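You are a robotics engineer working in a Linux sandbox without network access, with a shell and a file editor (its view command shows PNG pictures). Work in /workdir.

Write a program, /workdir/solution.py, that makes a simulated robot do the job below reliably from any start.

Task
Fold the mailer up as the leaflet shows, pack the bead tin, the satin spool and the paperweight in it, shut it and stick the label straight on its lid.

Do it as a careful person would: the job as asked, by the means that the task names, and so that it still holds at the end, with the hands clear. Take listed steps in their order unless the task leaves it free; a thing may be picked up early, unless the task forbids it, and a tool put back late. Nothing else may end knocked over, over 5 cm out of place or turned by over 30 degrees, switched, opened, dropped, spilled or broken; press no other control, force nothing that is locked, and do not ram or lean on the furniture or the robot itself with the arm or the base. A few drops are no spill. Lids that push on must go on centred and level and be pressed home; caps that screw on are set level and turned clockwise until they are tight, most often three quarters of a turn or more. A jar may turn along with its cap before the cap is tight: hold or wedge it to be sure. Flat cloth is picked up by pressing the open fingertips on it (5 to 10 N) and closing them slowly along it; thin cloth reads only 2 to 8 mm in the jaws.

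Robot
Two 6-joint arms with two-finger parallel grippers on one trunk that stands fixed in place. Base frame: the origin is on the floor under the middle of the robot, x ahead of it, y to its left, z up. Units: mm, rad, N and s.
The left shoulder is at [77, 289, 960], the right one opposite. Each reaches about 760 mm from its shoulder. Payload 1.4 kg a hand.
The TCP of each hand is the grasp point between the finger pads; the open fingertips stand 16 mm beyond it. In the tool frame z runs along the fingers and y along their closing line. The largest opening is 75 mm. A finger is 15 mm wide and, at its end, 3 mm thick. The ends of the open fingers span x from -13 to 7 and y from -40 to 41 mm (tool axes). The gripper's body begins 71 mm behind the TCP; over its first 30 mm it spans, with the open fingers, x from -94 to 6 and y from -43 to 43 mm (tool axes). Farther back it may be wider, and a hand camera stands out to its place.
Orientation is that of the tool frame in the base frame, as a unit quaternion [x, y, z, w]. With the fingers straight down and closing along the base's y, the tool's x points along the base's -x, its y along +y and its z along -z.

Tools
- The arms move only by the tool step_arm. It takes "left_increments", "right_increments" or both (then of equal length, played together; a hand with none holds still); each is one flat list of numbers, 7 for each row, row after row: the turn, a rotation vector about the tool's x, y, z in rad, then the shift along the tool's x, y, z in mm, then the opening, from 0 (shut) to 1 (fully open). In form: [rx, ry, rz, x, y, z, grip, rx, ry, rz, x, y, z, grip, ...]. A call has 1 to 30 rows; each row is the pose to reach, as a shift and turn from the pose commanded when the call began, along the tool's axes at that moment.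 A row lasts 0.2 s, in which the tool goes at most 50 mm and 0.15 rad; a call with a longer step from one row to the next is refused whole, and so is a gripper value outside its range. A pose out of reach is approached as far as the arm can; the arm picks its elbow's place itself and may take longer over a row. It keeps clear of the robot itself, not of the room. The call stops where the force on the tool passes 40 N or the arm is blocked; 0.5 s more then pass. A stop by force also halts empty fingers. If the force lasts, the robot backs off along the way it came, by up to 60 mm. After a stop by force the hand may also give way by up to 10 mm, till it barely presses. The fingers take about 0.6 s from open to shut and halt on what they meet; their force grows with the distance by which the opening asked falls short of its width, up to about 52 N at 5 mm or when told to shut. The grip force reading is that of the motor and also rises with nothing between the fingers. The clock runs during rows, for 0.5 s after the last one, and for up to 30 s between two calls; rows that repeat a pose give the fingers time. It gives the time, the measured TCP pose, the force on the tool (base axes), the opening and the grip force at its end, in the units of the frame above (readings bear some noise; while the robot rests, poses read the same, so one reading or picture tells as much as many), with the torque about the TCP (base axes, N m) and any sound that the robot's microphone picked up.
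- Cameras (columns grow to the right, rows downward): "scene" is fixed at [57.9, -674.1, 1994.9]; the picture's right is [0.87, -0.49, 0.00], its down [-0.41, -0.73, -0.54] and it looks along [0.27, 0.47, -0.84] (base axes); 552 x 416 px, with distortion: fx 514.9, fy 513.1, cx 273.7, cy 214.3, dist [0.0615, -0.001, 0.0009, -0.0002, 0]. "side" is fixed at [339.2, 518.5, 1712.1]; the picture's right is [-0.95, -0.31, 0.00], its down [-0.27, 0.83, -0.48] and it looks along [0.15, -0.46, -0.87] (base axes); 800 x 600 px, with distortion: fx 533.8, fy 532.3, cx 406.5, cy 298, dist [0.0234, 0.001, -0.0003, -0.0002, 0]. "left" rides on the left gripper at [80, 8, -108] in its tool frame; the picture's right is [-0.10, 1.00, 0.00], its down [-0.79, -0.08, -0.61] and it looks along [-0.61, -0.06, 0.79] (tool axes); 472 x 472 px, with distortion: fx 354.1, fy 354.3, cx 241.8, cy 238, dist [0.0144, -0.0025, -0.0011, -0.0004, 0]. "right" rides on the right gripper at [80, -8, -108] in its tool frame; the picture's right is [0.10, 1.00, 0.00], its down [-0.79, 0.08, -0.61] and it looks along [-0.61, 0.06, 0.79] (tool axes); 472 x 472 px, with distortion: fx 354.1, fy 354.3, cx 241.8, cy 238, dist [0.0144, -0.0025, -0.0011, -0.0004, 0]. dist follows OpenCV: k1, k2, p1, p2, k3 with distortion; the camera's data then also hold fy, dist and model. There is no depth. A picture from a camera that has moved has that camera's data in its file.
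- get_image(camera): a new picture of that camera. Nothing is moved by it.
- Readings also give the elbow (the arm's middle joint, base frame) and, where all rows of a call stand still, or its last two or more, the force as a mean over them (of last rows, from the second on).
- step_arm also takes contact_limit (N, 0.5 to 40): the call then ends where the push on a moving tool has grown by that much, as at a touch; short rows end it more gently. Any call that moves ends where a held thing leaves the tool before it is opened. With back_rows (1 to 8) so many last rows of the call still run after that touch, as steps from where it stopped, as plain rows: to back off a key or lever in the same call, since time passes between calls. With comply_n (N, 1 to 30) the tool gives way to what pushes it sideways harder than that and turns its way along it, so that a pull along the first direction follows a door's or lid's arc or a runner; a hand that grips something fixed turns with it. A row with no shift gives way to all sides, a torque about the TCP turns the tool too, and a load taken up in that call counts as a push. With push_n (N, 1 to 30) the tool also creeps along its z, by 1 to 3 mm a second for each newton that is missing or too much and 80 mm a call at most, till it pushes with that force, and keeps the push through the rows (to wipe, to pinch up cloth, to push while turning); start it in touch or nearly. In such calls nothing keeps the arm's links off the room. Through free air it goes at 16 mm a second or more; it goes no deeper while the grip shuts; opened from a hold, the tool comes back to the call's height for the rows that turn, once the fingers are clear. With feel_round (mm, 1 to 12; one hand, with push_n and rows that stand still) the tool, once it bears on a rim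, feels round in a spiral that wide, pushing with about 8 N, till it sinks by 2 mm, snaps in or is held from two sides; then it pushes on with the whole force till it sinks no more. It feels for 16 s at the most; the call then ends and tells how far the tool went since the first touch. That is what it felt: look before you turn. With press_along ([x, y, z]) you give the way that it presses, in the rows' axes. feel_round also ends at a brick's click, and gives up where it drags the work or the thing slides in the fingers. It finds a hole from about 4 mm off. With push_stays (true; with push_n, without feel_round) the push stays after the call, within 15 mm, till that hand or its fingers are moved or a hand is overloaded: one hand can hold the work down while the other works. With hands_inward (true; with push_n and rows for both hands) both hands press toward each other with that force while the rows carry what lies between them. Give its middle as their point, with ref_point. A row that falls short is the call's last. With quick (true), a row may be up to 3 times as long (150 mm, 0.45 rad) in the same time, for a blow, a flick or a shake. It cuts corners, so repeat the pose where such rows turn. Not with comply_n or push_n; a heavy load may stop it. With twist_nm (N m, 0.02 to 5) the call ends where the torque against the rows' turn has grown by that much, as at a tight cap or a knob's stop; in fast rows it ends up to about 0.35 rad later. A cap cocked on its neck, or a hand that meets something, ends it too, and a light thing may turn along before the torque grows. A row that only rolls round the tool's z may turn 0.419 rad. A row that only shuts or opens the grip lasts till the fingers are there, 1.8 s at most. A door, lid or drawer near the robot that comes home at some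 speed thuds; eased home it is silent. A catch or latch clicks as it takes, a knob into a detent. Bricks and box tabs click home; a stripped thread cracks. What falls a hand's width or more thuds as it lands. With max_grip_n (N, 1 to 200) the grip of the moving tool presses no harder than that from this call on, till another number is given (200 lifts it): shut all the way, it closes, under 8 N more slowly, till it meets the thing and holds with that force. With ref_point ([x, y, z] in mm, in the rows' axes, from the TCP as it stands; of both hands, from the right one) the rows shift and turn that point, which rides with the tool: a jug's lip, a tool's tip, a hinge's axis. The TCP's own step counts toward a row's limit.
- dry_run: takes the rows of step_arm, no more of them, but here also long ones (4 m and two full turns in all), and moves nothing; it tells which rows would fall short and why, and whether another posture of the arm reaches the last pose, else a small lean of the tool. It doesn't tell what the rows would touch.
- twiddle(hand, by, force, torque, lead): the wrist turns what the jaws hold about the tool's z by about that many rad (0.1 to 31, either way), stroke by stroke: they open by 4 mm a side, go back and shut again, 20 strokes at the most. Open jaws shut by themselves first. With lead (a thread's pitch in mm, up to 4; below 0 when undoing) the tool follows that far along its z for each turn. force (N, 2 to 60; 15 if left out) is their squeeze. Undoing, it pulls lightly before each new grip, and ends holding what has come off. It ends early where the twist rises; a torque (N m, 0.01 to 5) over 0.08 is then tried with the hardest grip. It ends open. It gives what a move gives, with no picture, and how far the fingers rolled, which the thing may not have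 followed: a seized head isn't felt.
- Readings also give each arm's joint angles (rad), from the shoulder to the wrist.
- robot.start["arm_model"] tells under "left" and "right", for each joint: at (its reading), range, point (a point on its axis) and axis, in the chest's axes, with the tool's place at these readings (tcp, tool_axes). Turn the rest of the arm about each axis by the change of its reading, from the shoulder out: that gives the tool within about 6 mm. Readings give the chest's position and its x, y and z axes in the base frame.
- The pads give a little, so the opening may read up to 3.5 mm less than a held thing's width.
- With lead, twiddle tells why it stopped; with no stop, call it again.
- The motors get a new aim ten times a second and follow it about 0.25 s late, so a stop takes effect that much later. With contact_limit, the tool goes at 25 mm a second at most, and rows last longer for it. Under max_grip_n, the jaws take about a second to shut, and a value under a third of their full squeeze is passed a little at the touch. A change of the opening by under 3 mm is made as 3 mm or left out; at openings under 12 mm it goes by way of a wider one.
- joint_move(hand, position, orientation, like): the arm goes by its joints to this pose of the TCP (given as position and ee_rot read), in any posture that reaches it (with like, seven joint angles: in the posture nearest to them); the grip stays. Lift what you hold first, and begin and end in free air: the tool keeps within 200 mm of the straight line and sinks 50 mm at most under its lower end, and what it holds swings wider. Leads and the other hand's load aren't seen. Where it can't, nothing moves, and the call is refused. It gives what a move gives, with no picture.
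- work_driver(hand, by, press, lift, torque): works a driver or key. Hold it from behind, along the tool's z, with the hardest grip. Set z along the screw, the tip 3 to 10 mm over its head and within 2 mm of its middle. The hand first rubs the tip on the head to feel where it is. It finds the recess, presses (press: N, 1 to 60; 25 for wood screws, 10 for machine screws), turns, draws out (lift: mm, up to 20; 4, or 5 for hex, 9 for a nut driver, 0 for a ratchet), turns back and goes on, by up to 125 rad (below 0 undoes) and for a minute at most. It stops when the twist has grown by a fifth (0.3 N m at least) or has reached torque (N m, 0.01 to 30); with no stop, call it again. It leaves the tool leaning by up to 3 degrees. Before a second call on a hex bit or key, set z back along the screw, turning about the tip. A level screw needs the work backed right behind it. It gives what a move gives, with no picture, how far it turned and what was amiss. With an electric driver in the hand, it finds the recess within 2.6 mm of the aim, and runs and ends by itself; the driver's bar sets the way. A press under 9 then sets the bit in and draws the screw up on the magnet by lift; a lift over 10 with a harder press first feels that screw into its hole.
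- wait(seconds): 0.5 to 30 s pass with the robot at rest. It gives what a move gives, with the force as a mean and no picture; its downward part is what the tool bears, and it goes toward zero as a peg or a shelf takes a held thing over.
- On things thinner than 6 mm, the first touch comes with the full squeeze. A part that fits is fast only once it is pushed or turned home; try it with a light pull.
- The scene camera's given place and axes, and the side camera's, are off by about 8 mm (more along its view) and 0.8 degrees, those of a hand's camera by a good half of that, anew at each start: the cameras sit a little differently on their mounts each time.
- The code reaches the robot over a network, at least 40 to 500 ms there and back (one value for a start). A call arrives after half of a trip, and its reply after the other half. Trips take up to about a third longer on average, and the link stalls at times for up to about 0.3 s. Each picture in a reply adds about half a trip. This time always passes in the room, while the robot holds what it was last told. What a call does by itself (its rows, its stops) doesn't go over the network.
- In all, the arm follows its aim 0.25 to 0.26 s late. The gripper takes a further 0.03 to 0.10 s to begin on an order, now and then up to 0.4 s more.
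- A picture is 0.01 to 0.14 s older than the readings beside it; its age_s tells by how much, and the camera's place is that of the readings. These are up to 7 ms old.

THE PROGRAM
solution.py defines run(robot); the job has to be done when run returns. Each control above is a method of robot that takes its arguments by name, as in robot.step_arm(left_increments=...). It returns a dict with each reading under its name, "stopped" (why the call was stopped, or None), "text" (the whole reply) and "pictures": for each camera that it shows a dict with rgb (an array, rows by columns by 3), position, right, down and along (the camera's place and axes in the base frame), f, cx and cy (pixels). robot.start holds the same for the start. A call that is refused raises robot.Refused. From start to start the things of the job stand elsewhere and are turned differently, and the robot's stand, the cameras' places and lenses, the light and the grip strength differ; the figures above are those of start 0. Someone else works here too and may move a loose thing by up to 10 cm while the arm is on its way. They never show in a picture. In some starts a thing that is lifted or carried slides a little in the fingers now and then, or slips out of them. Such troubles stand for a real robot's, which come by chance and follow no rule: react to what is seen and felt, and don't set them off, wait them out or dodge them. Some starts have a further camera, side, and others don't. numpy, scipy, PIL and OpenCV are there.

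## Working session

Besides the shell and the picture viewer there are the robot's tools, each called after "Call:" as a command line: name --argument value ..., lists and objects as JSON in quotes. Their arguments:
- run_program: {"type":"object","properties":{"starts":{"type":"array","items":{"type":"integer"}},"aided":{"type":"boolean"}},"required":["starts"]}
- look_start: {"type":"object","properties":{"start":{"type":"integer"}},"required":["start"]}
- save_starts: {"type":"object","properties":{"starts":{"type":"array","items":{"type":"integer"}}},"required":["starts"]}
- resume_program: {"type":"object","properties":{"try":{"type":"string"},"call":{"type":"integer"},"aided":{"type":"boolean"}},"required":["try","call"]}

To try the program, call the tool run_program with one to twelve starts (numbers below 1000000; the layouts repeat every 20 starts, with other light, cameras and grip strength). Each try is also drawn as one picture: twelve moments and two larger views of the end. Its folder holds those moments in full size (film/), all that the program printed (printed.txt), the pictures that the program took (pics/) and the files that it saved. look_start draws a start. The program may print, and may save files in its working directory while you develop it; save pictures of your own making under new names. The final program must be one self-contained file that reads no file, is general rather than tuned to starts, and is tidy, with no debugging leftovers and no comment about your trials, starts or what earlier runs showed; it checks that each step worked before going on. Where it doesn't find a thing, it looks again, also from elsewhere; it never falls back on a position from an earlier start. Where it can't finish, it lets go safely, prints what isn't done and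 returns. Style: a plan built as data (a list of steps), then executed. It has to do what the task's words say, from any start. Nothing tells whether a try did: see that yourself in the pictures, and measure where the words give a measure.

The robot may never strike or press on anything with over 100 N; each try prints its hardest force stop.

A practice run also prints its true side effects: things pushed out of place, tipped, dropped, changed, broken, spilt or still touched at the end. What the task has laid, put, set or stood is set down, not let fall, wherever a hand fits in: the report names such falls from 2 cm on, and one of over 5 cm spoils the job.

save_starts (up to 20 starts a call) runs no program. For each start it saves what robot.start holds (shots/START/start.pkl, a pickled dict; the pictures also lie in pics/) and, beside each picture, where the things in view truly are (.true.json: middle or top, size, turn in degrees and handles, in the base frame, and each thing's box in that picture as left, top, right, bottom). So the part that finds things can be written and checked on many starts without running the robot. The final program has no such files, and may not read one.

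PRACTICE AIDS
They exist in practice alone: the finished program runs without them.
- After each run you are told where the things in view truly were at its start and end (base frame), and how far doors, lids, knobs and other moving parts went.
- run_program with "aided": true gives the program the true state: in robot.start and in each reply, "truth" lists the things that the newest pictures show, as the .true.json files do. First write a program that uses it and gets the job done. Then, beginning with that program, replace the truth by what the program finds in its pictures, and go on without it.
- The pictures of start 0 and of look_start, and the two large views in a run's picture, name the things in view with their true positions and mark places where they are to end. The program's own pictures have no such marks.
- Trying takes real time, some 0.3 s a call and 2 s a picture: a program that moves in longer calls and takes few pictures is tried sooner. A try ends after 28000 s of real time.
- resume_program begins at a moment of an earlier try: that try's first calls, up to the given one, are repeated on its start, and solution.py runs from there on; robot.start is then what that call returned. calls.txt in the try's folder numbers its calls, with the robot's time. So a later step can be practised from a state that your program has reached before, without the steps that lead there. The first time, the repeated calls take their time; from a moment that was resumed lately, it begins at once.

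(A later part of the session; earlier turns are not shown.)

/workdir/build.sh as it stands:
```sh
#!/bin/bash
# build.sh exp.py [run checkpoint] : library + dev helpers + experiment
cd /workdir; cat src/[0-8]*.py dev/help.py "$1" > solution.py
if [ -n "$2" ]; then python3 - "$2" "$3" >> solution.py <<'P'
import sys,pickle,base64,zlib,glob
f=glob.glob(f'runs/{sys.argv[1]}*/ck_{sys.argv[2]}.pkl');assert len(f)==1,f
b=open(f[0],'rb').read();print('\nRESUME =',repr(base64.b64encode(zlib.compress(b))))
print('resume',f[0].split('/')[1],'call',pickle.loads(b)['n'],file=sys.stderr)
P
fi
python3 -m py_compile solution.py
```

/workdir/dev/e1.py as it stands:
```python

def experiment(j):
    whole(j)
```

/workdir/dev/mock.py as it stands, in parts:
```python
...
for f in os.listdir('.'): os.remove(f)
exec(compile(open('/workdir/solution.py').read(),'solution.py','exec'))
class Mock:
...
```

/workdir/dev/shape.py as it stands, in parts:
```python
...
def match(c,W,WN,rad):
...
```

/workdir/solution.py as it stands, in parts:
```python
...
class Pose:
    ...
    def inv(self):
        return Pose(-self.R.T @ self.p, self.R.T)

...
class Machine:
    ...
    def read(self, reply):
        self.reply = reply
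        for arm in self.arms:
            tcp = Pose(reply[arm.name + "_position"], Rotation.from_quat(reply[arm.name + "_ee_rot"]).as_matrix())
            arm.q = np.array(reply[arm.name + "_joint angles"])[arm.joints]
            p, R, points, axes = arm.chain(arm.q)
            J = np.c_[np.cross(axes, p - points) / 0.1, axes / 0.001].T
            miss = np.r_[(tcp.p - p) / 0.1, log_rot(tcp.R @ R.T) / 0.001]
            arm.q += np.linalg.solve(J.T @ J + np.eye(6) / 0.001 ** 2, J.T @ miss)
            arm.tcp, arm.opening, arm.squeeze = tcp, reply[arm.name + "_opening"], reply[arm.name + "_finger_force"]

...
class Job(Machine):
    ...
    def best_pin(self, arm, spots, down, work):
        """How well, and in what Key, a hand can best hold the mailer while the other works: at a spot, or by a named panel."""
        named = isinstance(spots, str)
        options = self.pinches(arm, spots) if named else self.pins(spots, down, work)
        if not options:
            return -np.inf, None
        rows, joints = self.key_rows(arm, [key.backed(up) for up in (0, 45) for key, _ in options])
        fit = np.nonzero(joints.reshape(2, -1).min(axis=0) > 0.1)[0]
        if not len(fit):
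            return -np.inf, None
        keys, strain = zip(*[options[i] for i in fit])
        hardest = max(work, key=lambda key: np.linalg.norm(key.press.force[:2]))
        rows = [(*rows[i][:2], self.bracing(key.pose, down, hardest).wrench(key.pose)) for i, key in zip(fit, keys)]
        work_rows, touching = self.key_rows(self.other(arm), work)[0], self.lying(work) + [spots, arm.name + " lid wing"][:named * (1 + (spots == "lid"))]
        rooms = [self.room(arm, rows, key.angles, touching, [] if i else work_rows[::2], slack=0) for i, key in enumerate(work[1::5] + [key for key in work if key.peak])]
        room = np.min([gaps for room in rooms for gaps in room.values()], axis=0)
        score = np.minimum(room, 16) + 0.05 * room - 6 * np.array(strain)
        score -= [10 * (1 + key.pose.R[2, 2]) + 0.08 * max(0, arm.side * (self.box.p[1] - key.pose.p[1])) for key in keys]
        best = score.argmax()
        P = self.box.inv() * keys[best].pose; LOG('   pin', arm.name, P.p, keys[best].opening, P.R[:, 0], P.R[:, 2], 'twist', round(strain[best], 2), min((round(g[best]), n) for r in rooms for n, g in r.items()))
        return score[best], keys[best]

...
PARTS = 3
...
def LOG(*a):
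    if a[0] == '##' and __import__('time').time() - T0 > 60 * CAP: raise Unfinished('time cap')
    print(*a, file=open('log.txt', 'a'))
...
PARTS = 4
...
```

```bash
cd /workdir; cat > dev/final.py <<'E'
# builds the clean solution from src/
import re,glob,ast,builtins,sys
s=''.join(open(f).read() for f in sorted(glob.glob('/workdir/src/[0-9]*.py')))
s=s.replace('''        for arm in self.arms:
            if np.abs(arm.q - arm.aim).max() > 0.012: LOG('  off aim', arm.name, (arm.q - arm.aim) * 1000)
''','')
out=[]
for l in s.split('\n'):
    t=l.strip()
    if t.startswith(('LOG(','P = self.box.inv() * keys[best]')) or re.match(r'if .*: LOG\(',t): continue
    l=re.split(r'; (?:show|zoom|LOG|items_in_box)\(|; \(i // 2 % PARTS',l)[0]
    out.append(l)
s='\n'.join(out)
for a,b in eval(open('/workdir/dev/final_subs.py').read()):
    assert s.count(a)==1,(a,s.count(a))
    s=s.replace(a,b)
assert not re.search(r'\b(LOG|show|zoom|PARTS|solid_error|items_in_box)\b *[\(%]',s)
open(sys.argv[1] if len(sys.argv)>1 else '/workdir/solution.py','w').write(s)
tree=ast.parse(s)
names=[n for n in ast.walk(tree) if isinstance(n,ast.Name)]
top={n.id for n in names if isinstance(n.ctx,ast.Store)}|{n.name for n in ast.walk(tree) if isinstance(n,(ast.FunctionDef,ast.ClassDef))}|{a.arg for a in ast.walk(tree) if isinstance(a,ast.arg)}
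imports={(a.asname or a.name) for n in ast.walk(tree) if isinstance(n,(ast.Import,ast.ImportFrom)) for a in n.names}
top|=imports|{h.name for h in ast.walk(tree) if isinstance(h,ast.ExceptHandler)}
print('undefined',{n.id for n in names if n.id not in top and not hasattr(builtins,n.id)})
used={n.id for n in names if isinstance(n.ctx,ast.Load)}|{n.attr for n in ast.walk(tree) if isinstance(n,ast.Attribute) and isinstance(n.ctx,ast.Load)}
print('unused',[n for n in imports|{n.name for n in ast.walk(tree) if isinstance(n,(ast.FunctionDef,ast.ClassDef))}|{t.id for n in tree.body if isinstance(n,ast.Assign) for t in ast.walk(n) if isinstance(t,ast.Name) and isinstance(t.ctx,ast.Store)}|{n.attr for n in ast.walk(tree) if isinstance(n,ast.Attribute) and isinstance(n.ctx,ast.Store)} if n not in used and not n.startswith('__')])
for f in ast.walk(tree):
    if isinstance(f,ast.FunctionDef):
        N=[n for n in ast.walk(f) if isinstance(n,ast.Name)]
        u={n.id for n in N if isinstance(n.ctx,ast.Store)}|{a.arg for a in f.args.args}
        u-={n.id for n in N if isinstance(n.ctx,ast.Load)}|{'_','self'}
        if u: print('unused in',f.name,u)
print(len(s.split('\n')),'lines; longest',max(map(len,s.split('\n'))), sum(len(l)>150 for l in s.split('\n')),'over 150')
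E
echo '[]' > dev/final_subs.py; python3 dev/final.py /tmp/final.py; sleep 100; cat /tmp/m1.txt /tmp/m2.txt
```

```text
undefined set()
unused ['ROLL', 'run', '_', 'LID']
unused in arm_balls {'axes'}
unused in find_blank {'score'}
unused in find_feeder {'score'}
unused in bends {'load'}
2249 lines; longest 231 23 over 150
```

```bash
cd /workdir; grep -n "ROLL\b\|LID\b" src/*.py | head; awk 'length>150 {print FILENAME": "NR": "length}' /tmp/final.py | wc -l; sleep 60; cat /tmp/m1.txt /tmp/m2.txt; grep -c . /tmp/mock1/log.txt /tmp/mock2/log.txt; grep "^!!\|STOP\|Trace" /tmp/mock[12]/log.txt
```

```text
src/30_blank.py:7:HALF_X, HALF_Y, WALL, LID = 54.0, 88.3, 63.0, 104.5
src/30_blank.py:8:EAR_Y, WING_Y, ROLL = 84.7, 76.5, 6.7
23
END 31 tries 1500.1999999999991
mock 17 t 1500 cpu 164 ok
END 31 tries 1516.6999999999987
mock 7 t 1517 cpu 143 ok
/tmp/mock1/log.txt:489
/tmp/mock2/log.txt:470
```

```bash
cd /workdir; grep -A8 "## pack the third" /tmp/mock1/log.txt | cut -c1-170 | head -12; grep "## pack the third" -A30 /tmp/mock2/log.txt | grep -v "^[0-9]" | cut -c1-170 | head -14;  grep -A8 "## fold the tuck" /tmp/mock1/log.txt | cut -c1-250|head; sed -i 's/^HALF_X, HALF_Y, WALL, LID = 54.0, 88.3, 63.0, 104.5/HALF_X, HALF_Y, WALL = 54.0, 88.3, 63.0/; s/^EAR_Y, WING_Y, ROLL = 84.7, 76.5, 6.7/EAR_Y, WING_Y = 84.7, 76.5/' src/30_blank.py; sed -n 4,9p src/30_blank.py; ./build.sh dev/e1.py
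```

```text
## pack the third thing on top 0 call 417
  place satin spool (np.float64(4.077017913489318), 'tuck')
  option [360.  70.] -28 11.9
  best_key 0.4 right [  13.6 -295.9  157.1] [-0.9  0.4  0.2  0.4  0.9  0.  -0.2  0.1 -1. ]
  best_key 2.8 right [   0.3 -298.8   15. ] [-0.7 -0.6  0.3 -0.7  0.7  0.  -0.3 -0.2 -0.9]
  best_key 2.8 right [   0.3 -298.8   15. ] [-0.7 -0.6  0.3 -0.7  0.7  0.  -0.3 -0.2 -0.9]
424 at r at[ 0.3 -298.8  15. ] err[0. 0. 0.] felt[0. 0. 0.] op75.0 | 
425 grip r at[ 0.3 -298.8  15. ] err[0. 0. 0.] felt[0. 0. 0.] op48 | 
426 up r at[ 0.3 -298.8  85. ] err[0. 0. 0.] felt[0. -0. -0.] op48 | 
## pack the third thing on top 0 call 415
  place satin spool (np.float64(4.028983569136404), 'tuck')
  option [360.  70.] -28 12.0
  best_key 0.4 right [   1.4 -297.4  157. ] [-0.9  0.4  0.2  0.4  0.9  0.  -0.2  0.1 -1. ]
  best_key 3.6 right [ -11.3 -300.5   15. ] [-0.7 -0.6  0.5 -0.6  0.8  0.  -0.4 -0.3 -0.9]
  best_key 3.6 right [ -11.3 -300.5   15. ] [-0.7 -0.6  0.5 -0.6  0.8  0.  -0.4 -0.3 -0.9]
  best_key 0.0 right [  56.8 -267.   147.9] [-0.9 -0.5  0.  -0.5  0.9  0.   0.   0.  -1. ]
  best_key -1.8 right [  71.1 -268.     6. ] [-0.  -1.  -0.3 -1.   0.   0.   0.   0.3 -1. ]
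  best_key -1.8 right [  71.1 -268.    15. ] [-0.  -1.  -0.3 -1.   0.   0.   0.   0.3 -1. ]
  packed satin spool 1 
   travel right 3 tuck 13
  state fw=90 bw=90 Lfe=86 Lbe=86 Low=91 Lwt=86 Liw=86 Rfe=86 Rbe=86 Row=91 Rwt=86 Riw=86
  look 27 call 444 box [360.  70.] -28 cpu 105 31:16
## fold the tuck flap 0 call 444
## fold the tuck flap 0 call 447
   pin right [ 53.4 -58.7 131.3] 30 [ 0.  -0.5 -0.8] [ 0.   0.8 -0.5] twist 0.0 (-1, 'tuck')
   pin right [ 53.4 -58.7 131.3] 30 [ 0.  -0.5 -0.8] [ 0.   0.8 -0.5] twist 0.0 (-1, 'tuck')
   pin left [ 53.3  61.2 136.4] 30 [-0.  -0.8  0.6] [ 0.  -0.6 -0.8] twist 0.0 (3, 'tuck')
   pin left [ 53.3  61.2 136.4] 30 [-0.  -0.8  0.6] [ 0.  -0.6 -0.8] twist 0.0 (3, 'tuck')
   pin right [ 53.4 -58.7 131.3] 30 [ 0.  -0.5 -0.8] [ 0.   0.8 -0.5] twist 0.0 (-1, 'tuck')
   pin right [ 53.4 -58.7 131.3] 30 [ 0.  -0.5 -0.8] [ 0.   0.8 -0.5] twist 0.0 (-1, 'tuck')
   pin left [ 53.3  61.2 136.4] 30 [-0.  -0.8  0.6] [ 0.  -0.6 -0.8] twist 0.0 (3, 'tuck')
   pin left [ 53.3  61.2 136.4] 30 [-0.  -0.8  0.6] [ 0.  -0.6 -0.8] twist 0.0 (3, 'tuck')
# Its frame: the origin is under the middle of the floor, x points to the lid, y to the left.

CARD = 2.2
HALF_X, HALF_Y, WALL = 54.0, 88.3, 63.0
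EAR_Y, WING_Y = 84.7, 76.5
# Cut edges of the left half of the flat blank, with the card on their right.
```

Call:
run_program --starts '[84,85,86,87,88,89,90,91,92,94,97,99]' --aided true

```text
start 84: the program ran to its end; ended at 2682 s after 1046 calls; force stops 1, the hardest at 40 N; side effects: none; picture: runs/104_start84/film.png
truly, at the start (base frame, mm): mailer middle [371.0, 108.0, 742.0], turned -102.0 degrees; bead tin middle [391.0, -178.0, 758.0], turned -76.0 degrees; mailer inside top [375.0, 108.0, 743.0], turned -102.0 degrees; satin spool middle [303.0, -190.0, 758.0], turned -76.0 degrees; paperweight middle [475.0, -152.0, 758.0], turned -70.0 degrees; label middle [368.0, 478.0, 815.0], turned -97.0 degrees; mailer front wall middle [288.0, 126.0, 742.0], turned to -0.0 degrees (shut 90.0, open 0.0); mailer left front ear middle [312.0, 232.0, 742.0], turned to -0.0 degrees (shut 90.0, open 0.0); mailer left outer wall middle [397.0, 226.0, 742.0], turned to -0.0 degrees (shut 90.0, open 0.0); mailer right front ear middle [267.0, 20.0, 742.0], turned to -0.0 degrees (shut 90.0, open 0.0); mailer left wall top middle [404.0, 260.0, 742.0], turned to 0.0 degrees (shut 90.0, open 0.0); mailer left inner wall middle [411.0, 293.0, 742.0], turned to 0.0 degrees (shut 90.0, open 0.0); mailer right outer wall middle [346.0, -9.0, 742.0], turned to 0.0 degrees (shut 90.0, open 0.0); mailer back wall middle [455.0, 91.0, 741.0], turned to 0.1 degrees (shut 90.0, open 0.0); mailer left back ear middle [476.0, 197.0, 742.0], turned to 0.0 degrees (shut 90.0, open 0.0); mailer right wall top middle [339.0, -43.0, 742.0], turned to -0.0 degrees (shut 90.0, open 0.0)
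truly, at the end (base frame, mm): label middle [371.0, 94.0, 804.0], turned -115.0 degrees; mailer left wall top middle [407.0, 169.0, 805.0], turned to 89.9 degrees (shut 90.0, open 0.0); mailer left front ear middle [379.0, 182.0, 772.0], turned to 89.5 degrees (shut 90.0, open 0.0); mailer right wall top middle [334.0, 15.0, 805.0], turned to 89.3 degrees (shut 90.0, open 0.0); mailer front wall middle [321.0, 115.0, 773.0], turned to 89.3 degrees (shut 90.0, open 0.0); mailer tuck flap middle [325.0, 113.0, 773.0], turned to 90.4 degrees (shut 90.0, open 0.0); mailer lid middle [371.0, 92.0, 802.0], turned to 91.1 degrees (shut 90.0, open 0.0); mailer left lid wing middle [403.0, 159.0, 779.0], turned to 95.7 degrees (shut 90.0, open 0.0); mailer left outer wall middle [408.0, 172.0, 773.0], turned to 89.6 degrees (shut 90.0, open 0.0); mailer left inner wall middle [405.0, 166.0, 774.0], turned to 89.4 degrees (shut 90.0, open 0.0); mailer right outer wall middle [333.0, 12.0, 773.0], turned to 89.6 degrees (shut 90.0, open 0.0); mailer right lid wing middle [340.0, 24.0, 779.0], turned to 95.7 degrees (shut 90.0, open 0.0); mailer right inner wall middle [336.0, 18.0, 774.0], turned to 90.1 degrees (shut 90.0, open 0.0); order picking board middle [389.0, -173.0, 744.0], turned -76.0 degrees; label feeder middle [406.0, 473.0, 777.0], turned -97.0 degrees; mailer back wall middle [419.0, 69.0, 773.0], turned to 91.1 degrees (shut 90.0, open 0.0)
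truly, parts that move: mailer front wall turns from 90 (shut) to 0 (open) degrees: -0 at the start, -0 to 157 on the way, 89.3 at the end; mailer left front ear turns from 90 (shut) to 0 (open) degrees: -0 at the start, -60.6 to 152 on the way, 89.5 at the end; mailer left outer wall turns from 90 (shut) to 0 (open) degrees: -0 at the start, -6.6 to 90.4 on the way, 89.6 at the end; mailer right front ear turns from 90 (shut) to 0 (open) degrees: -0 at the start, -60.1 to 152.2 on the way, 89.5 at the end; mailer left wall top turns from 90 (shut) to 0 (open) degrees: 0 at the start, -0.7 to 99.5 on the way, 89.9 at the end; mailer left inner wall turns from 90 (shut) to 0 (open) degrees: 0 at the start, -0.2 to 109.1 on the way, 89.4 at the end; mailer right outer wall turns from 90 (shut) to 0 (open) degrees: 0 at the start, -0.2 to 90.4 on the way, 89.6 at the end; mailer back wall turns from 90 (shut) to 0 (open) degrees: 0.1 at the start, 0 to 153.3 on the way, 91.1 at the end
fold in the right front ear: the arm stopped short: stopped in row 8 (right hand): the force on the tool passed its limit at 40 N (the readings are from after the stop); the commanded pose is now the measured one
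END 44 tries 2680.5

start 85: the program ran to its end; ended at 2493 s after 960 calls; force stops 0; side effects: none; picture: runs/104_start85/film.png
truly, at the start (base frame, mm): mailer middle [456.0, 39.0, 741.0], turned -70.0 degrees; bead tin middle [451.0, -263.0, 758.0], turned -81.0 degrees; mailer inside top [460.0, 40.0, 743.0], turned -70.0 degrees; satin spool middle [362.0, -267.0, 758.0], turned -81.0 degrees; paperweight middle [537.0, -245.0, 758.0], turned -75.0 degrees; label middle [385.0, 387.0, 815.0], turned -107.0 degrees; label feeder middle [421.0, 376.0, 777.0], turned -107.0 degrees; mailer left inner wall middle [391.0, 217.0, 741.0], turned to 0.0 degrees (shut 90.0, open 0.0); mailer left wall top middle [403.0, 184.0, 741.0], turned to 0.0 degrees (shut 90.0, open 0.0); order picking board middle [450.0, -258.0, 744.0], turned -81.0 degrees; mailer left outer wall middle [415.0, 152.0, 741.0], turned to -0.0 degrees (shut 90.0, open 0.0); mailer left front ear middle [340.0, 112.0, 741.0], turned to -0.0 degrees (shut 90.0, open 0.0); mailer left back ear middle [498.0, 170.0, 741.0], turned to 0.0 degrees (shut 90.0, open 0.0)
truly, at the end (base frame, mm): label middle [392.0, 100.0, 804.0], turned -115.0 degrees; mailer left wall top middle [421.0, 177.0, 805.0], turned to 89.2 degrees (shut 90.0, open 0.0); mailer left front ear middle [393.0, 190.0, 772.0], turned to 89.5 degrees (shut 90.0, open 0.0); mailer right wall top middle [350.0, 22.0, 805.0], turned to 88.4 degrees (shut 90.0, open 0.0); mailer front wall middle [336.0, 122.0, 773.0], turned to 89.2 degrees (shut 90.0, open 0.0); mailer tuck flap middle [338.0, 121.0, 772.0], turned to 88.2 degrees (shut 90.0, open 0.0); label feeder middle [421.0, 376.0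, 777.0], turned -107.0 degrees; mailer lid middle [385.0, 99.0, 802.0], turned to 91.4 degrees (shut 90.0, open 0.0); mailer left lid wing middle [418.0, 167.0, 779.0], turned to 95.0 degrees (shut 90.0, open 0.0); mailer left outer wall middle [422.0, 180.0, 773.0], turned to 89.6 degrees (shut 90.0, open 0.0); mailer left inner wall middle [419.0, 173.0, 774.0], turned to 90.2 degrees (shut 90.0, open 0.0); mailer right outer wall middle [348.0, 19.0, 773.0], turned to 89.6 degrees (shut 90.0, open 0.0); mailer right lid wing middle [355.0, 31.0, 779.0], turned to 95.6 degrees (shut 90.0, open 0.0); mailer right inner wall middle [351.0, 26.0, 774.0], turned to 91.0 degrees (shut 90.0, open 0.0); mailer back wall middle [434.0, 77.0, 773.0], turned to 91.2 degrees (shut 90.0, open 0.0); order picking board middle [450.0, -258.0, 744.0], turned -81.0 degrees
truly, parts that move: mailer left inner wall turns from 90 (shut) to 0 (open) degrees: 0 at the start, -0.7 to 109.5 on the way, 90.2 at the end; mailer left wall top turns from 90 (shut) to 0 (open) degrees: 0 at the start, -0.7 to 99.4 on the way, 89.2 at the end; mailer left outer wall turns from 90 (shut) to 0 (open) degrees: -0 at the start, -0.1 to 90.4 on the way, 89.6 at the end; mailer left front ear turns from 90 (shut) to 0 (open) degrees: -0 at the start, -27.8 to 157.8 on the way, 89.5 at the end; mailer left back ear turns from 90 (shut) to 0 (open) degrees: 0 at the start, -53.1 to 146.9 on the way, 89.5 at the end; mailer right front ear turns from 90 (shut) to 0 (open) degrees: -0 at the start, -27.8 to 156.9 on the way, 89.5 at the end; mailer right inner wall turns from 90 (shut) to 0 (open) degrees: 0 at the start, -0.1 to 110.3 on the way, 91 at the end; mailer left lid wing turns from 90 (shut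) to 0 (open) degrees: 0 at the start, -1.9 to 171.7 on the way, 95 at the end
END 35 tries 2491.3

start 86: the program ran to its end; ended at 2388 s after 932 calls; force stops 0; side effects: none; picture: runs/104_start86/film.png
truly, at the start (base frame, mm): mailer middle [431.0, 43.0, 741.0], turned -72.0 degrees; bead tin middle [420.0, -307.0, 758.0], turned -87.0 degrees; mailer inside top [435.0, 44.0, 743.0], turned -72.0 degrees; satin spool middle [332.0, -303.0, 758.0], turned -87.0 degrees; paperweight middle [508.0, -298.0, 758.0], turned -81.0 degrees; label middle [429.0, 353.0, 815.0], turned -101.0 degrees; mailer right front ear middle [384.0, -86.0, 741.0], turned to -0.0 degrees (shut 90.0, open 0.0); order picking board middle [420.0, -302.0, 744.0], turned -87.0 degrees; mailer right inner wall middle [489.0, -138.0, 741.0], turned to 0.0 degrees (shut 90.0, open 0.0); mailer right wall top middle [478.0, -105.0, 741.0], turned to 0.0 degrees (shut 90.0, open 0.0); mailer right outer wall middle [468.0, -72.0, 741.0], turned to -0.0 degrees (shut 90.0, open 0.0); mailer front wall middle [350.0, 17.0, 741.0], turned to 0.0 degrees (shut 90.0, open 0.0); label feeder middle [466.0, 346.0, 777.0], turned -101.0 degrees; mailer right back ear middle [544.0, -36.0, 741.0], turned to 0.0 degrees (shut 90.0, open 0.0); mailer left inner wall middle [374.0, 223.0, 741.0], turned to 0.0 degrees (shut 90.0, open 0.0); mailer left wall top middle [385.0, 190.0, 741.0], turned to 0.0 degrees (shut 90.0, open 0.0)
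truly, at the end (base frame, mm): mailer middle [412.0, 98.0, 741.0], turned -115.0 degrees; label middle [410.0, 99.0, 804.0], turned -117.0 degrees; mailer right wall top middle [375.0, 21.0, 805.0], turned to 88.7 degrees (shut 90.0, open 0.0); mailer left wall top middle [449.0, 175.0, 805.0], turned to 89.4 degrees (shut 90.0, open 0.0); mailer left front ear middle [421.0, 188.0, 772.0], turned to 89.5 degrees (shut 90.0, open 0.0); mailer front wall middle [363.0, 122.0, 773.0], turned to 89.2 degrees (shut 90.0, open 0.0); mailer tuck flap middle [366.0, 120.0, 772.0], turned to 88.5 degrees (shut 90.0, open 0.0); label feeder middle [466.0, 346.0, 777.0], turned -101.0 degrees; mailer lid middle [412.0, 98.0, 802.0], turned to 91.1 degrees (shut 90.0, open 0.0); mailer right outer wall middle [374.0, 18.0, 773.0], turned to 89.6 degrees (shut 90.0, open 0.0); mailer left lid wing middle [445.0, 165.0, 779.0], turned to 95.4 degrees (shut 90.0, open 0.0); mailer right lid wing middle [381.0, 30.0, 779.0], turned to 95.2 degrees (shut 90.0, open 0.0); mailer right inner wall middle [377.0, 25.0, 774.0], turned to 90.7 degrees (shut 90.0, open 0.0); mailer left outer wall middle [450.0, 178.0, 773.0], turned to 89.6 degrees (shut 90.0, open 0.0); mailer left inner wall middle [447.0, 172.0, 774.0], turned to 90.0 degrees (shut 90.0, open 0.0); order picking board middle [420.0, -302.0, 744.0], turned -87.0 degrees
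truly, parts that move: mailer right front ear turns from 90 (shut) to 0 (open) degrees: -0 at the start, -34.9 to 158.5 on the way, 89.5 at the end; mailer right inner wall turns from 90 (shut) to 0 (open) degrees: 0 at the start, -0.5 to 108.5 on the way, 90.7 at the end; mailer right wall top turns from 90 (shut) to 0 (open) degrees: 0 at the start, -0.6 to 99.1 on the way, 88.7 at the end; mailer right outer wall turns from 90 (shut) to 0 (open) degrees: -0 at the start, -4.3 to 90.4 on the way, 89.6 at the end; mailer front wall turns from 90 (shut) to 0 (open) degrees: 0 at the start, 0 to 150.1 on the way, 89.2 at the end; mailer right back ear turns from 90 (shut) to 0 (open) degrees: 0 at the start, -50.2 to 148.8 on the way, 89.5 at the end; mailer left inner wall turns from 90 (shut) to 0 (open) degrees: 0 at the start, -0.2 to 109.4 on the way, 90 at the end; mailer left wall top turns from 90 (shut) to 0 (open) degrees: 0 at the start, -0.6 to 99.4 on the way, 89.4 at the end
END 35 tries 2386.2

start 87: the program ran to its end; ended at 2528 s after 971 calls; force stops 1, the hardest at 40 N; side effects: none; picture: runs/104_start87/film.png
truly, at the start (base frame, mm): mailer middle [324.0, 187.0, 741.0], turned -78.0 degrees; bead tin middle [297.0, -205.0, 758.0], turned -94.0 degrees; mailer inside top [328.0, 188.0, 743.0], turned -78.0 degrees; satin spool middle [209.0, -190.0, 758.0], turned -94.0 degrees; paperweight middle [385.0, -205.0, 758.0], turned -88.0 degrees; label middle [332.0, 489.0, 815.0], turned -88.0 degrees; mailer right front ear middle [264.0, 64.0, 741.0], turned to -0.0 degrees (shut 90.0, open 0.0); mailer right inner wall middle [363.0, 2.0, 741.0], turned to 0.0 degrees (shut 90.0, open 0.0); mailer right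 wall top middle [356.0, 36.0, 741.0], turned to 0.0 degrees (shut 90.0, open 0.0); mailer right outer wall middle [349.0, 70.0, 741.0], turned to -0.0 degrees (shut 90.0, open 0.0); mailer left outer wall middle [299.0, 305.0, 741.0], turned to -0.0 degrees (shut 90.0, open 0.0); mailer front wall middle [241.0, 170.0, 741.0], turned to 0.0 degrees (shut 90.0, open 0.0); mailer left front ear middle [219.0, 276.0, 741.0], turned to -0.0 degrees (shut 90.0, open 0.0); mailer back wall middle [408.0, 205.0, 741.0], turned to -0.0 degrees (shut 90.0, open 0.0); mailer left back ear middle [384.0, 311.0, 741.0], turned to 0.0 degrees (shut 90.0, open 0.0); mailer left wall top middle [292.0, 339.0, 741.0], turned to 0.0 degrees (shut 90.0, open 0.0)
truly, at the end (base frame, mm): mailer middle [386.0, 107.0, 741.0], turned -113.0 degrees; label middle [394.0, 104.0, 804.0], turned -113.0 degrees; mailer left wall top middle [418.0, 186.0, 805.0], turned to 90.1 degrees (shut 90.0, open 0.0); mailer left front ear middle [390.0, 197.0, 772.0], turned to 89.5 degrees (shut 90.0, open 0.0); mailer front wall middle [335.0, 128.0, 773.0], turned to 89.2 degrees (shut 90.0, open 0.0); mailer tuck flap middle [338.0, 127.0, 772.0], turned to 88.3 degrees (shut 90.0, open 0.0); mailer right wall top middle [353.0, 28.0, 805.0], turned to 89.2 degrees (shut 90.0, open 0.0); mailer lid middle [386.0, 107.0, 802.0], turned to 91.3 degrees (shut 90.0, open 0.0); mailer left lid wing middle [416.0, 177.0, 779.0], turned to 93.4 degrees (shut 90.0, open 0.0); mailer left outer wall middle [420.0, 189.0, 773.0], turned to 89.6 degrees (shut 90.0, open 0.0); mailer left inner wall middle [417.0, 182.0, 774.0], turned to 89.2 degrees (shut 90.0, open 0.0); order picking board middle [297.0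, -200.0, 744.0], turned -94.0 degrees; mailer right outer wall middle [352.0, 25.0, 773.0], turned to 89.6 degrees (shut 90.0, open 0.0); mailer right lid wing middle [358.0, 38.0, 779.0], turned to 95.6 degrees (shut 90.0, open 0.0); mailer right inner wall middle [354.0, 32.0, 774.0], turned to 90.1 degrees (shut 90.0, open 0.0); label feeder middle [370.0, 490.0, 777.0], turned -88.0 degrees
truly, parts that move: mailer right front ear turns from 90 (shut) to 0 (open) degrees: -0 at the start, -42.5 to 156.1 on the way, 89.5 at the end; mailer right inner wall turns from 90 (shut) to 0 (open) degrees: 0 at the start, -0.3 to 109.6 on the way, 90.1 at the end; mailer right wall top turns from 90 (shut) to 0 (open) degrees: 0 at the start, -0.4 to 99.4 on the way, 89.2 at the end; mailer right outer wall turns from 90 (shut) to 0 (open) degrees: -0 at the start, -3.6 to 90.4 on the way, 89.6 at the end; mailer left outer wall turns from 90 (shut) to 0 (open) degrees: -0 at the start, -0.1 to 90.4 on the way, 89.6 at the end; mailer front wall turns from 90 (shut) to 0 (open) degrees: 0 at the start, -0.1 to 152 on the way, 89.2 at the end; mailer left front ear turns from 90 (shut) to 0 (open) degrees: -0 at the start, -43.5 to 153.4 on the way, 89.5 at the end; mailer back wall turns from 90 (shut) to 0 (open) degrees: -0 at the start, -0 to 155 on the way, 91.2 at the end
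start the back wall: the arm stopped short: stopped in row 16 (left hand): the force on the tool passed its limit at 40 N (the readings are from after the stop); the commanded pose is now the measured one
END 36 tries 2525.9

start 88: the program ran to its end; ended at 3275 s after 1283 calls; force stops 0; side effects: none; picture: runs/104_start88/film.png
truly, at the start (base frame, mm): mailer middle [362.0, 151.0, 741.0], turned -53.0 degrees; bead tin middle [358.0, -192.0, 758.0], turned -102.0 degrees; mailer inside top [365.0, 154.0, 743.0], turned -53.0 degrees; satin spool middle [274.0, -165.0, 758.0], turned -102.0 degrees; paperweight middle [445.0, -206.0, 758.0], turned -96.0 degrees; label middle [279.0, 497.0, 815.0], turned -116.0 degrees; mailer right front ear middle [361.0, 14.0, 741.0], turned to -0.0 degrees (shut 90.0, open 0.0); mailer left front ear middle [229.0, 187.0, 741.0], turned to -0.0 degrees (shut 90.0, open 0.0); mailer front wall middle [294.0, 100.0, 741.0], turned to 0.0 degrees (shut 90.0, open 0.0); mailer left outer wall middle [289.0, 247.0, 741.0], turned to -0.0 degrees (shut 90.0, open 0.0); order picking board middle [359.0, -187.0, 744.0], turned -102.0 degrees; mailer left wall top middle [268.0, 275.0, 741.0], turned to 0.0 degrees (shut 90.0, open 0.0); mailer left back ear middle [363.0, 289.0, 741.0], turned to 0.0 degrees (shut 90.0, open 0.0); mailer back wall middle [430.0, 203.0, 741.0], turned to -0.0 degrees (shut 90.0, open 0.0); mailer left inner wall middle [247.0, 302.0, 741.0], turned to 0.0 degrees (shut 90.0, open 0.0); mailer right outer wall middle [435.0, 56.0, 741.0], turned to -0.0 degrees (shut 90.0, open 0.0)
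truly, at the end (base frame, mm): mailer middle [388.0, 95.0, 741.0], turned -116.0 degrees; label middle [393.0, 92.0, 804.0], turned -117.0 degrees; mailer left wall top middle [425.0, 171.0, 805.0], turned to 89.4 degrees (shut 90.0, open 0.0); mailer right wall top middle [350.0, 18.0, 805.0], turned to 89.0 degrees (shut 90.0, open 0.0); mailer left front ear middle [398.0, 185.0, 772.0], turned to 89.5 degrees (shut 90.0, open 0.0); mailer front wall middle [339.0, 119.0, 773.0], turned to 89.3 degrees (shut 90.0, open 0.0); mailer tuck flap middle [341.0, 117.0, 772.0], turned to 88.3 degrees (shut 90.0, open 0.0); mailer lid middle [388.0, 94.0, 802.0], turned to 91.3 degrees (shut 90.0, open 0.0); mailer left lid wing middle [422.0, 161.0, 779.0], turned to 95.5 degrees (shut 90.0, open 0.0); order picking board middle [359.0, -187.0, 744.0], turned -102.0 degrees; mailer left inner wall middle [423.0, 168.0, 774.0], turned to 90.0 degrees (shut 90.0, open 0.0); mailer right outer wall middle [349.0, 15.0, 773.0], turned to 89.6 degrees (shut 90.0, open 0.0); mailer left outer wall middle [427.0, 174.0, 773.0], turned to 89.6 degrees (shut 90.0, open 0.0); mailer right lid wing middle [356.0, 27.0, 779.0], turned to 95.7 degrees (shut 90.0, open 0.0); mailer right inner wall middle [352.0, 22.0, 774.0], turned to 90.4 degrees (shut 90.0, open 0.0); label feeder middle [313.0, 480.0, 777.0], turned -116.0 degrees
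truly, parts that move: mailer right front ear turns from 90 (shut) to 0 (open) degrees: -0 at the start, -31.5 to 150.9 on the way, 89.5 at the end; mailer left front ear turns from 90 (shut) to 0 (open) degrees: -0 at the start, -33.8 to 155.2 on the way, 89.5 at the end; mailer front wall turns from 90 (shut) to 0 (open) degrees: 0 at the start, 0 to 149.4 on the way, 89.3 at the end; mailer left outer wall turns from 90 (shut) to 0 (open) degrees: -0 at the start, -8.1 to 90.4 on the way, 89.6 at the end; mailer left wall top turns from 90 (shut) to 0 (open) degrees: 0 at the start, -0.6 to 99.4 on the way, 89.4 at the end; mailer left back ear turns from 90 (shut) to 0 (open) degrees: 0 at the start, -31.1 to 147.7 on the way, 89.5 at the end; mailer back wall turns from 90 (shut) to 0 (open) degrees: -0 at the start, -0 to 156.4 on the way, 91.1 at the end; mailer left inner wall turns from 90 (shut) to 0 (open) degrees: 0 at the start, -0.6 to 107.4 on the way, 90 at the end
END 44 tries 3274.4

start 89: the program ran to its end; ended at 2546 s after 990 calls; force stops 0; side effects: none; picture: runs/104_start89/film.png
truly, at the start (base frame, mm): mailer middle [413.0, 211.0, 741.0], turned -97.0 degrees; bead tin middle [463.0, -108.0, 758.0], turned -90.0 degrees; mailer inside top [417.0, 210.0, 743.0], turned -97.0 degrees; satin spool middle [375.0, -98.0, 758.0], turned -90.0 degrees; paperweight middle [551.0, -104.0, 758.0], turned -84.0 degrees; label middle [430.0, 530.0, 815.0], turned -120.0 degrees; mailer front wall middle [328.0, 222.0, 741.0], turned to 0.0 degrees (shut 90.0, open 0.0); mailer left front ear middle [343.0, 329.0, 741.0], turned to -0.0 degrees (shut 90.0, open 0.0); mailer right front ear middle [315.0, 114.0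, 741.0], turned to -0.0 degrees (shut 90.0, open 0.0); mailer left outer wall middle [428.0, 330.0, 741.0], turned to -0.0 degrees (shut 90.0, open 0.0); mailer right outer wall middle [397.0, 92.0, 741.0], turned to -0.0 degrees (shut 90.0, open 0.0); mailer left wall top middle [433.0, 364.0, 741.0], turned to 0.0 degrees (shut 90.0, open 0.0); mailer back wall middle [498.0, 200.0, 741.0], turned to -0.0 degrees (shut 90.0, open 0.0); mailer right wall top middle [393.0, 57.0, 741.0], turned to 0.0 degrees (shut 90.0, open 0.0); mailer left inner wall middle [437.0, 398.0, 741.0], turned to 0.0 degrees (shut 90.0, open 0.0); mailer left back ear middle [510.0, 308.0, 741.0], turned to 0.0 degrees (shut 90.0, open 0.0)
truly, at the end (base frame, mm): mailer middle [402.0, 108.0, 741.0], turned -114.0 degrees; bead tin middle [416.0, 137.0, 770.0], turned -81.0 degrees; paperweight middle [417.0, 142.0, 752.0], turned -115.0 degrees; label middle [430.0, 530.0, 815.0], turned -120.0 degrees; mailer right wall top middle [367.0, 30.0, 805.0], turned to 88.5 degrees (shut 90.0, open 0.0); mailer right lid wing middle [368.0, 41.0, 793.0], turned to 95.7 degrees (shut 90.0, open 0.0); mailer left wall top middle [437.0, 185.0, 805.0], turned to 89.3 degrees (shut 90.0, open 0.0); mailer tuck flap middle [356.0, 128.0, 798.0], turned to 100.3 degrees (shut 90.0, open 0.0); mailer right outer wall middle [365.0, 27.0, 773.0], turned to 89.6 degrees (shut 90.0, open 0.0); mailer left lid wing middle [429.0, 177.0, 793.0], turned to 95.7 degrees (shut 90.0, open 0.0); mailer left front ear middle [409.0, 198.0, 772.0], turned to 89.5 degrees (shut 90.0, open 0.0); mailer lid middle [403.0, 107.0, 815.0], turned to 76.7 degrees (shut 90.0, open 0.0); mailer front wall middle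 [352.0, 130.0, 773.0], turned to 89.3 degrees (shut 90.0, open 0.0); mailer left outer wall middle [438.0, 188.0, 773.0], turned to 89.6 degrees (shut 90.0, open 0.0); order picking board middle [463.0, -103.0, 744.0], turned -90.0 degrees; mailer back wall middle [450.0, 86.0, 773.0], turned to 91.2 degrees (shut 90.0, open 0.0)
truly, parts that move: mailer front wall turns from 90 (shut) to 0 (open) degrees: 0 at the start, 0 to 148.3 on the way, 89.3 at the end; mailer left front ear turns from 90 (shut) to 0 (open) degrees: -0 at the start, -28.4 to 151.7 on the way, 89.5 at the end; mailer right front ear turns from 90 (shut) to 0 (open) degrees: -0 at the start, -27.8 to 152.3 on the way, 89.5 at the end; mailer left outer wall turns from 90 (shut) to 0 (open) degrees: -0 at the start, -0.3 to 90.4 on the way, 89.6 at the end; mailer right outer wall turns from 90 (shut) to 0 (open) degrees: -0 at the start, -4.5 to 90.5 on the way, 89.6 at the end; mailer left wall top turns from 90 (shut) to 0 (open) degrees: 0 at the start, -0.7 to 99.5 on the way, 89.3 at the end; mailer back wall turns from 90 (shut) to 0 (open) degrees: -0 at the start, -0 to 148.7 on the way, 91.2 at the end; mailer right wall top turns from 90 (shut) to 0 (open) degrees: 0 at the start, -0.5 to 97.2 on the way, 88.5 at the end
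STOP could not press the lid home

start 90: the program ran to its end; ended at 2155 s after 911 calls; force stops 0; side effects: none; picture: runs/104_start90/film.png
truly, at the start (base frame, mm): mailer middle [388.0, 91.0, 741.0], turned -54.0 degrees; bead tin middle [371.0, -299.0, 758.0], turned -82.0 degrees; mailer inside top [391.0, 93.0, 743.0], turned -54.0 degrees; satin spool middle [283.0, -302.0, 758.0], turned -82.0 degrees; paperweight middle [458.0, -281.0, 758.0], turned -76.0 degrees; label middle [335.0, 354.0, 815.0], turned -77.0 degrees; mailer right front ear middle [383.0, -47.0, 741.0], turned to -0.0 degrees (shut 90.0, open 0.0); mailer left front ear middle [256.0, 130.0, 741.0], turned to -0.0 degrees (shut 90.0, open 0.0); mailer left outer wall middle [318.0, 188.0, 741.0], turned to -0.0 degrees (shut 90.0, open 0.0); mailer front wall middle [319.0, 41.0, 741.0], turned to 0.0 degrees (shut 90.0, open 0.0); mailer left wall top middle [298.0, 217.0, 741.0], turned to 0.0 degrees (shut 90.0, open 0.0); order picking board middle [371.0, -294.0, 744.0], turned -82.0 degrees; mailer left inner wall middle [278.0, 245.0, 741.0], turned to 0.0 degrees (shut 90.0, open 0.0); mailer left back ear middle [393.0, 228.0, 741.0], turned to 0.0 degrees (shut 90.0, open 0.0); mailer back wall middle [458.0, 140.0, 741.0], turned to -0.0 degrees (shut 90.0, open 0.0); mailer right wall top middle [478.0, -35.0, 741.0], turned to 0.0 degrees (shut 90.0, open 0.0)
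truly, at the end (base frame, mm): label middle [400.0, 101.0, 804.0], turned -117.0 degrees; label feeder middle [372.0, 362.0, 777.0], turned -78.0 degrees; mailer right wall top middle [360.0, 28.0, 805.0], turned to 89.3 degrees (shut 90.0, open 0.0); mailer left wall top middle [435.0, 181.0, 805.0], turned to 90.0 degrees (shut 90.0, open 0.0); mailer left front ear middle [407.0, 194.0, 772.0], turned to 89.5 degrees (shut 90.0, open 0.0); mailer right outer wall middle [358.0, 25.0, 773.0], turned to 89.6 degrees (shut 90.0, open 0.0); mailer right lid wing middle [365.0, 37.0, 779.0], turned to 95.4 degrees (shut 90.0, open 0.0); mailer right inner wall middle [361.0, 31.0, 774.0], turned to 90.0 degrees (shut 90.0, open 0.0); mailer front wall middle [348.0, 128.0, 773.0], turned to 89.2 degrees (shut 90.0, open 0.0); mailer tuck flap middle [351.0, 127.0, 772.0], turned to 88.3 degrees (shut 90.0, open 0.0); mailer left lid wing middle [431.0, 171.0, 779.0], turned to 95.3 degrees (shut 90.0, open 0.0); mailer lid middle [397.0, 104.0, 802.0], turned to 91.3 degrees (shut 90.0, open 0.0); mailer left outer wall middle [436.0, 184.0, 773.0], turned to 89.6 degrees (shut 90.0, open 0.0); mailer left inner wall middle [433.0, 177.0, 774.0], turned to 89.3 degrees (shut 90.0, open 0.0); mailer back wall middle [445.0, 81.0, 773.0], turned to 91.2 degrees (shut 90.0, open 0.0); order picking board middle [371.0, -294.0, 744.0], turned -82.0 degrees
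truly, parts that move: mailer right front ear turns from 90 (shut) to 0 (open) degrees: -0 at the start, -25.5 to 157.1 on the way, 89.5 at the end; mailer left front ear turns from 90 (shut) to 0 (open) degrees: -0 at the start, -27.3 to 154.2 on the way, 89.5 at the end; mailer left outer wall turns from 90 (shut) to 0 (open) degrees: -0 at the start, -0.9 to 90.4 on the way, 89.6 at the end; mailer front wall turns from 90 (shut) to 0 (open) degrees: 0 at the start, -0.6 to 147.4 on the way, 89.2 at the end; mailer left wall top turns from 90 (shut) to 0 (open) degrees: 0 at the start, -0.8 to 99.5 on the way, 90 at the end; mailer left inner wall turns from 90 (shut) to 0 (open) degrees: 0 at the start, 0 to 107.6 on the way, 89.3 at the end; mailer left back ear turns from 90 (shut) to 0 (open) degrees: 0 at the start, -15.9 to 148.6 on the way, 89.5 at the end; mailer back wall turns from 90 (shut) to 0 (open) degrees: -0 at the start, -0 to 149.3 on the way, 91.2 at the end
END 34 tries 2154.8

start 91: the program ran to its end; ended at 2451 s after 1006 calls; force stops 0; side effects: none; picture: runs/104_start91/film.png
truly, at the start (base frame, mm): mailer middle [301.0, 65.0, 741.0], turned -95.0 degrees; bead tin middle [361.0, -258.0, 758.0], turned -88.0 degrees; mailer inside top [305.0, 64.0, 743.0], turned -95.0 degrees; satin spool middle [273.0, -252.0, 758.0], turned -88.0 degrees; paperweight middle [449.0, -249.0, 758.0], turned -82.0 degrees; label middle [335.0, 397.0, 815.0], turned -97.0 degrees; mailer front wall middle [216.0, 71.0, 741.0], turned to 0.0 degrees (shut 90.0, open 0.0); mailer right front ear middle [209.0, -37.0, 741.0], turned to -0.0 degrees (shut 90.0, open 0.0); mailer left front ear middle [226.0, 180.0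, 741.0], turned to -0.0 degrees (shut 90.0, open 0.0); mailer right outer wall middle [292.0, -55.0, 741.0], turned to -0.0 degrees (shut 90.0, open 0.0); mailer back wall middle [387.0, 58.0, 741.0], turned to -0.0 degrees (shut 90.0, open 0.0); mailer left outer wall middle [311.0, 184.0, 741.0], turned to -0.0 degrees (shut 90.0, open 0.0); mailer right inner wall middle [286.0, -124.0, 741.0], turned to 0.0 degrees (shut 90.0, open 0.0); mailer right wall top middle [289.0, -90.0, 741.0], turned to 0.0 degrees (shut 90.0, open 0.0); mailer left wall top middle [314.0, 219.0, 741.0], turned to 0.0 degrees (shut 90.0, open 0.0); mailer right back ear middle [377.0, -50.0, 741.0], turned to 0.0 degrees (shut 90.0, open 0.0)
truly, at the end (base frame, mm): label middle [378.0, 111.0, 804.0], turned -117.0 degrees; label feeder middle [373.0, 392.0, 777.0], turned -97.0 degrees; mailer left wall top middle [418.0, 186.0, 805.0], turned to 88.6 degrees (shut 90.0, open 0.0); mailer right wall top middle [342.0, 34.0, 805.0], turned to 88.6 degrees (shut 90.0, open 0.0); mailer left front ear middle [391.0, 200.0, 772.0], turned to 89.5 degrees (shut 90.0, open 0.0); mailer front wall middle [331.0, 135.0, 773.0], turned to 89.2 degrees (shut 90.0, open 0.0); mailer left lid wing middle [415.0, 177.0, 779.0], turned to 95.3 degrees (shut 90.0, open 0.0); mailer tuck flap middle [334.0, 133.0, 772.0], turned to 88.3 degrees (shut 90.0, open 0.0); mailer left outer wall middle [420.0, 189.0, 773.0], turned to 89.6 degrees (shut 90.0, open 0.0); mailer left inner wall middle [417.0, 183.0, 774.0], turned to 90.8 degrees (shut 90.0, open 0.0); mailer lid middle [380.0, 110.0, 802.0], turned to 91.3 degrees (shut 90.0, open 0.0); mailer right outer wall middle [340.0, 31.0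, 773.0], turned to 89.6 degrees (shut 90.0, open 0.0); mailer right lid wing middle [348.0, 43.0, 779.0], turned to 95.4 degrees (shut 90.0, open 0.0); mailer right inner wall middle [344.0, 38.0, 774.0], turned to 90.8 degrees (shut 90.0, open 0.0); mailer back wall middle [428.0, 86.0, 773.0], turned to 91.2 degrees (shut 90.0, open 0.0); order picking board middle [361.0, -253.0, 744.0], turned -88.0 degrees
truly, parts that move: mailer front wall turns from 90 (shut) to 0 (open) degrees: 0 at the start, 0 to 149.1 on the way, 89.2 at the end; mailer right front ear turns from 90 (shut) to 0 (open) degrees: -0 at the start, -30.2 to 156.2 on the way, 89.5 at the end; mailer left front ear turns from 90 (shut) to 0 (open) degrees: -0 at the start, -31.8 to 155.7 on the way, 89.5 at the end; mailer right outer wall turns from 90 (shut) to 0 (open) degrees: -0 at the start, -4.3 to 90.4 on the way, 89.6 at the end; mailer back wall turns from 90 (shut) to 0 (open) degrees: -0 at the start, -0 to 149.3 on the way, 91.2 at the end; mailer left outer wall turns from 90 (shut) to 0 (open) degrees: -0 at the start, -0.3 to 90.4 on the way, 89.6 at the end; mailer right inner wall turns from 90 (shut) to 0 (open) degrees: 0 at the start, -1.5 to 110.3 on the way, 90.8 at the end; mailer right wall top turns from 90 (shut) to 0 (open) degrees: 0 at the start, -1.1 to 99.5 on the way, 88.6 at the end
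END 37 tries 2450.1

start 92: the program ran to its end; ended at 2835 s after 1017 calls; force stops 0; side effects: none; picture: runs/104_start92/film.png
truly, at the start (base frame, mm): mailer middle [449.0, 78.0, 741.0], turned -121.0 degrees; bead tin middle [457.0, -239.0, 758.0], turned 65.0 degrees; mailer inside top [452.0, 76.0, 743.0], turned -121.0 degrees; satin spool middle [533.0, -285.0, 758.0], turned 65.0 degrees; paperweight middle [375.0, -207.0, 758.0], turned 71.0 degrees; label middle [375.0, 423.0, 815.0], turned -80.0 degrees; mailer front wall middle [376.0, 121.0, 741.0], turned to 0.0 degrees (shut 90.0, open 0.0); mailer left front ear middle [432.0, 214.0, 741.0], turned to -0.0 degrees (shut 90.0, open 0.0); mailer left outer wall middle [510.0, 181.0, 741.0], turned to -0.0 degrees (shut 90.0, open 0.0); mailer right front ear middle [321.0, 27.0, 741.0], turned to -0.0 degrees (shut 90.0, open 0.0); mailer left wall top middle [528.0, 211.0, 741.0], turned to 0.0 degrees (shut 90.0, open 0.0); mailer left inner wall middle [545.0, 240.0, 741.0], turned to 0.0 degrees (shut 90.0, open 0.0); mailer right outer wall middle [388.0, -26.0, 741.0], turned to -0.0 degrees (shut 90.0, open 0.0); label feeder middle [412.0, 430.0, 777.0], turned -80.0 degrees; mailer back wall middle [523.0, 34.0, 741.0], turned to -0.0 degrees (shut 90.0, open 0.0); mailer left back ear middle [577.0, 128.0, 741.0], turned to 0.0 degrees (shut 90.0, open 0.0)
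truly, at the end (base frame, mm): mailer middle [386.0, 97.0, 741.0], turned -115.0 degrees; bead tin middle [399.0, 126.0, 770.0], turned 64.0 degrees; paperweight middle [398.0, 125.0, 752.0], turned 154.0 degrees; label middle [375.0, 423.0, 815.0], turned -80.0 degrees; mailer tuck flap middle [341.0, 118.0, 802.0], turned to 101.4 degrees (shut 90.0, open 0.0); mailer right wall top middle [350.0, 20.0, 805.0], turned to 89.0 degrees (shut 90.0, open 0.0); mailer left wall top middle [423.0, 174.0, 805.0], turned to 89.9 degrees (shut 90.0, open 0.0); mailer left lid wing middle [415.0, 165.0, 795.0], turned to 97.7 degrees (shut 90.0, open 0.0); mailer left front ear middle [395.0, 187.0, 772.0], turned to 89.5 degrees (shut 90.0, open 0.0); mailer lid middle [388.0, 96.0, 817.0], turned to 74.6 degrees (shut 90.0, open 0.0); mailer right lid wing middle [351.0, 32.0, 795.0], turned to 97.6 degrees (shut 90.0, open 0.0); mailer front wall middle [337.0, 120.0, 773.0], turned to 89.3 degrees (shut 90.0, open 0.0); mailer right outer wall middle [348.0, 17.0, 773.0], turned to 89.6 degrees (shut 90.0, open 0.0); mailer left outer wall middle [424.0, 177.0, 773.0], turned to 89.6 degrees (shut 90.0, open 0.0); mailer right inner wall middle [351.0, 23.0, 774.0], turned to 90.3 degrees (shut 90.0, open 0.0); label feeder middle [412.0, 430.0, 777.0], turned -80.0 degrees
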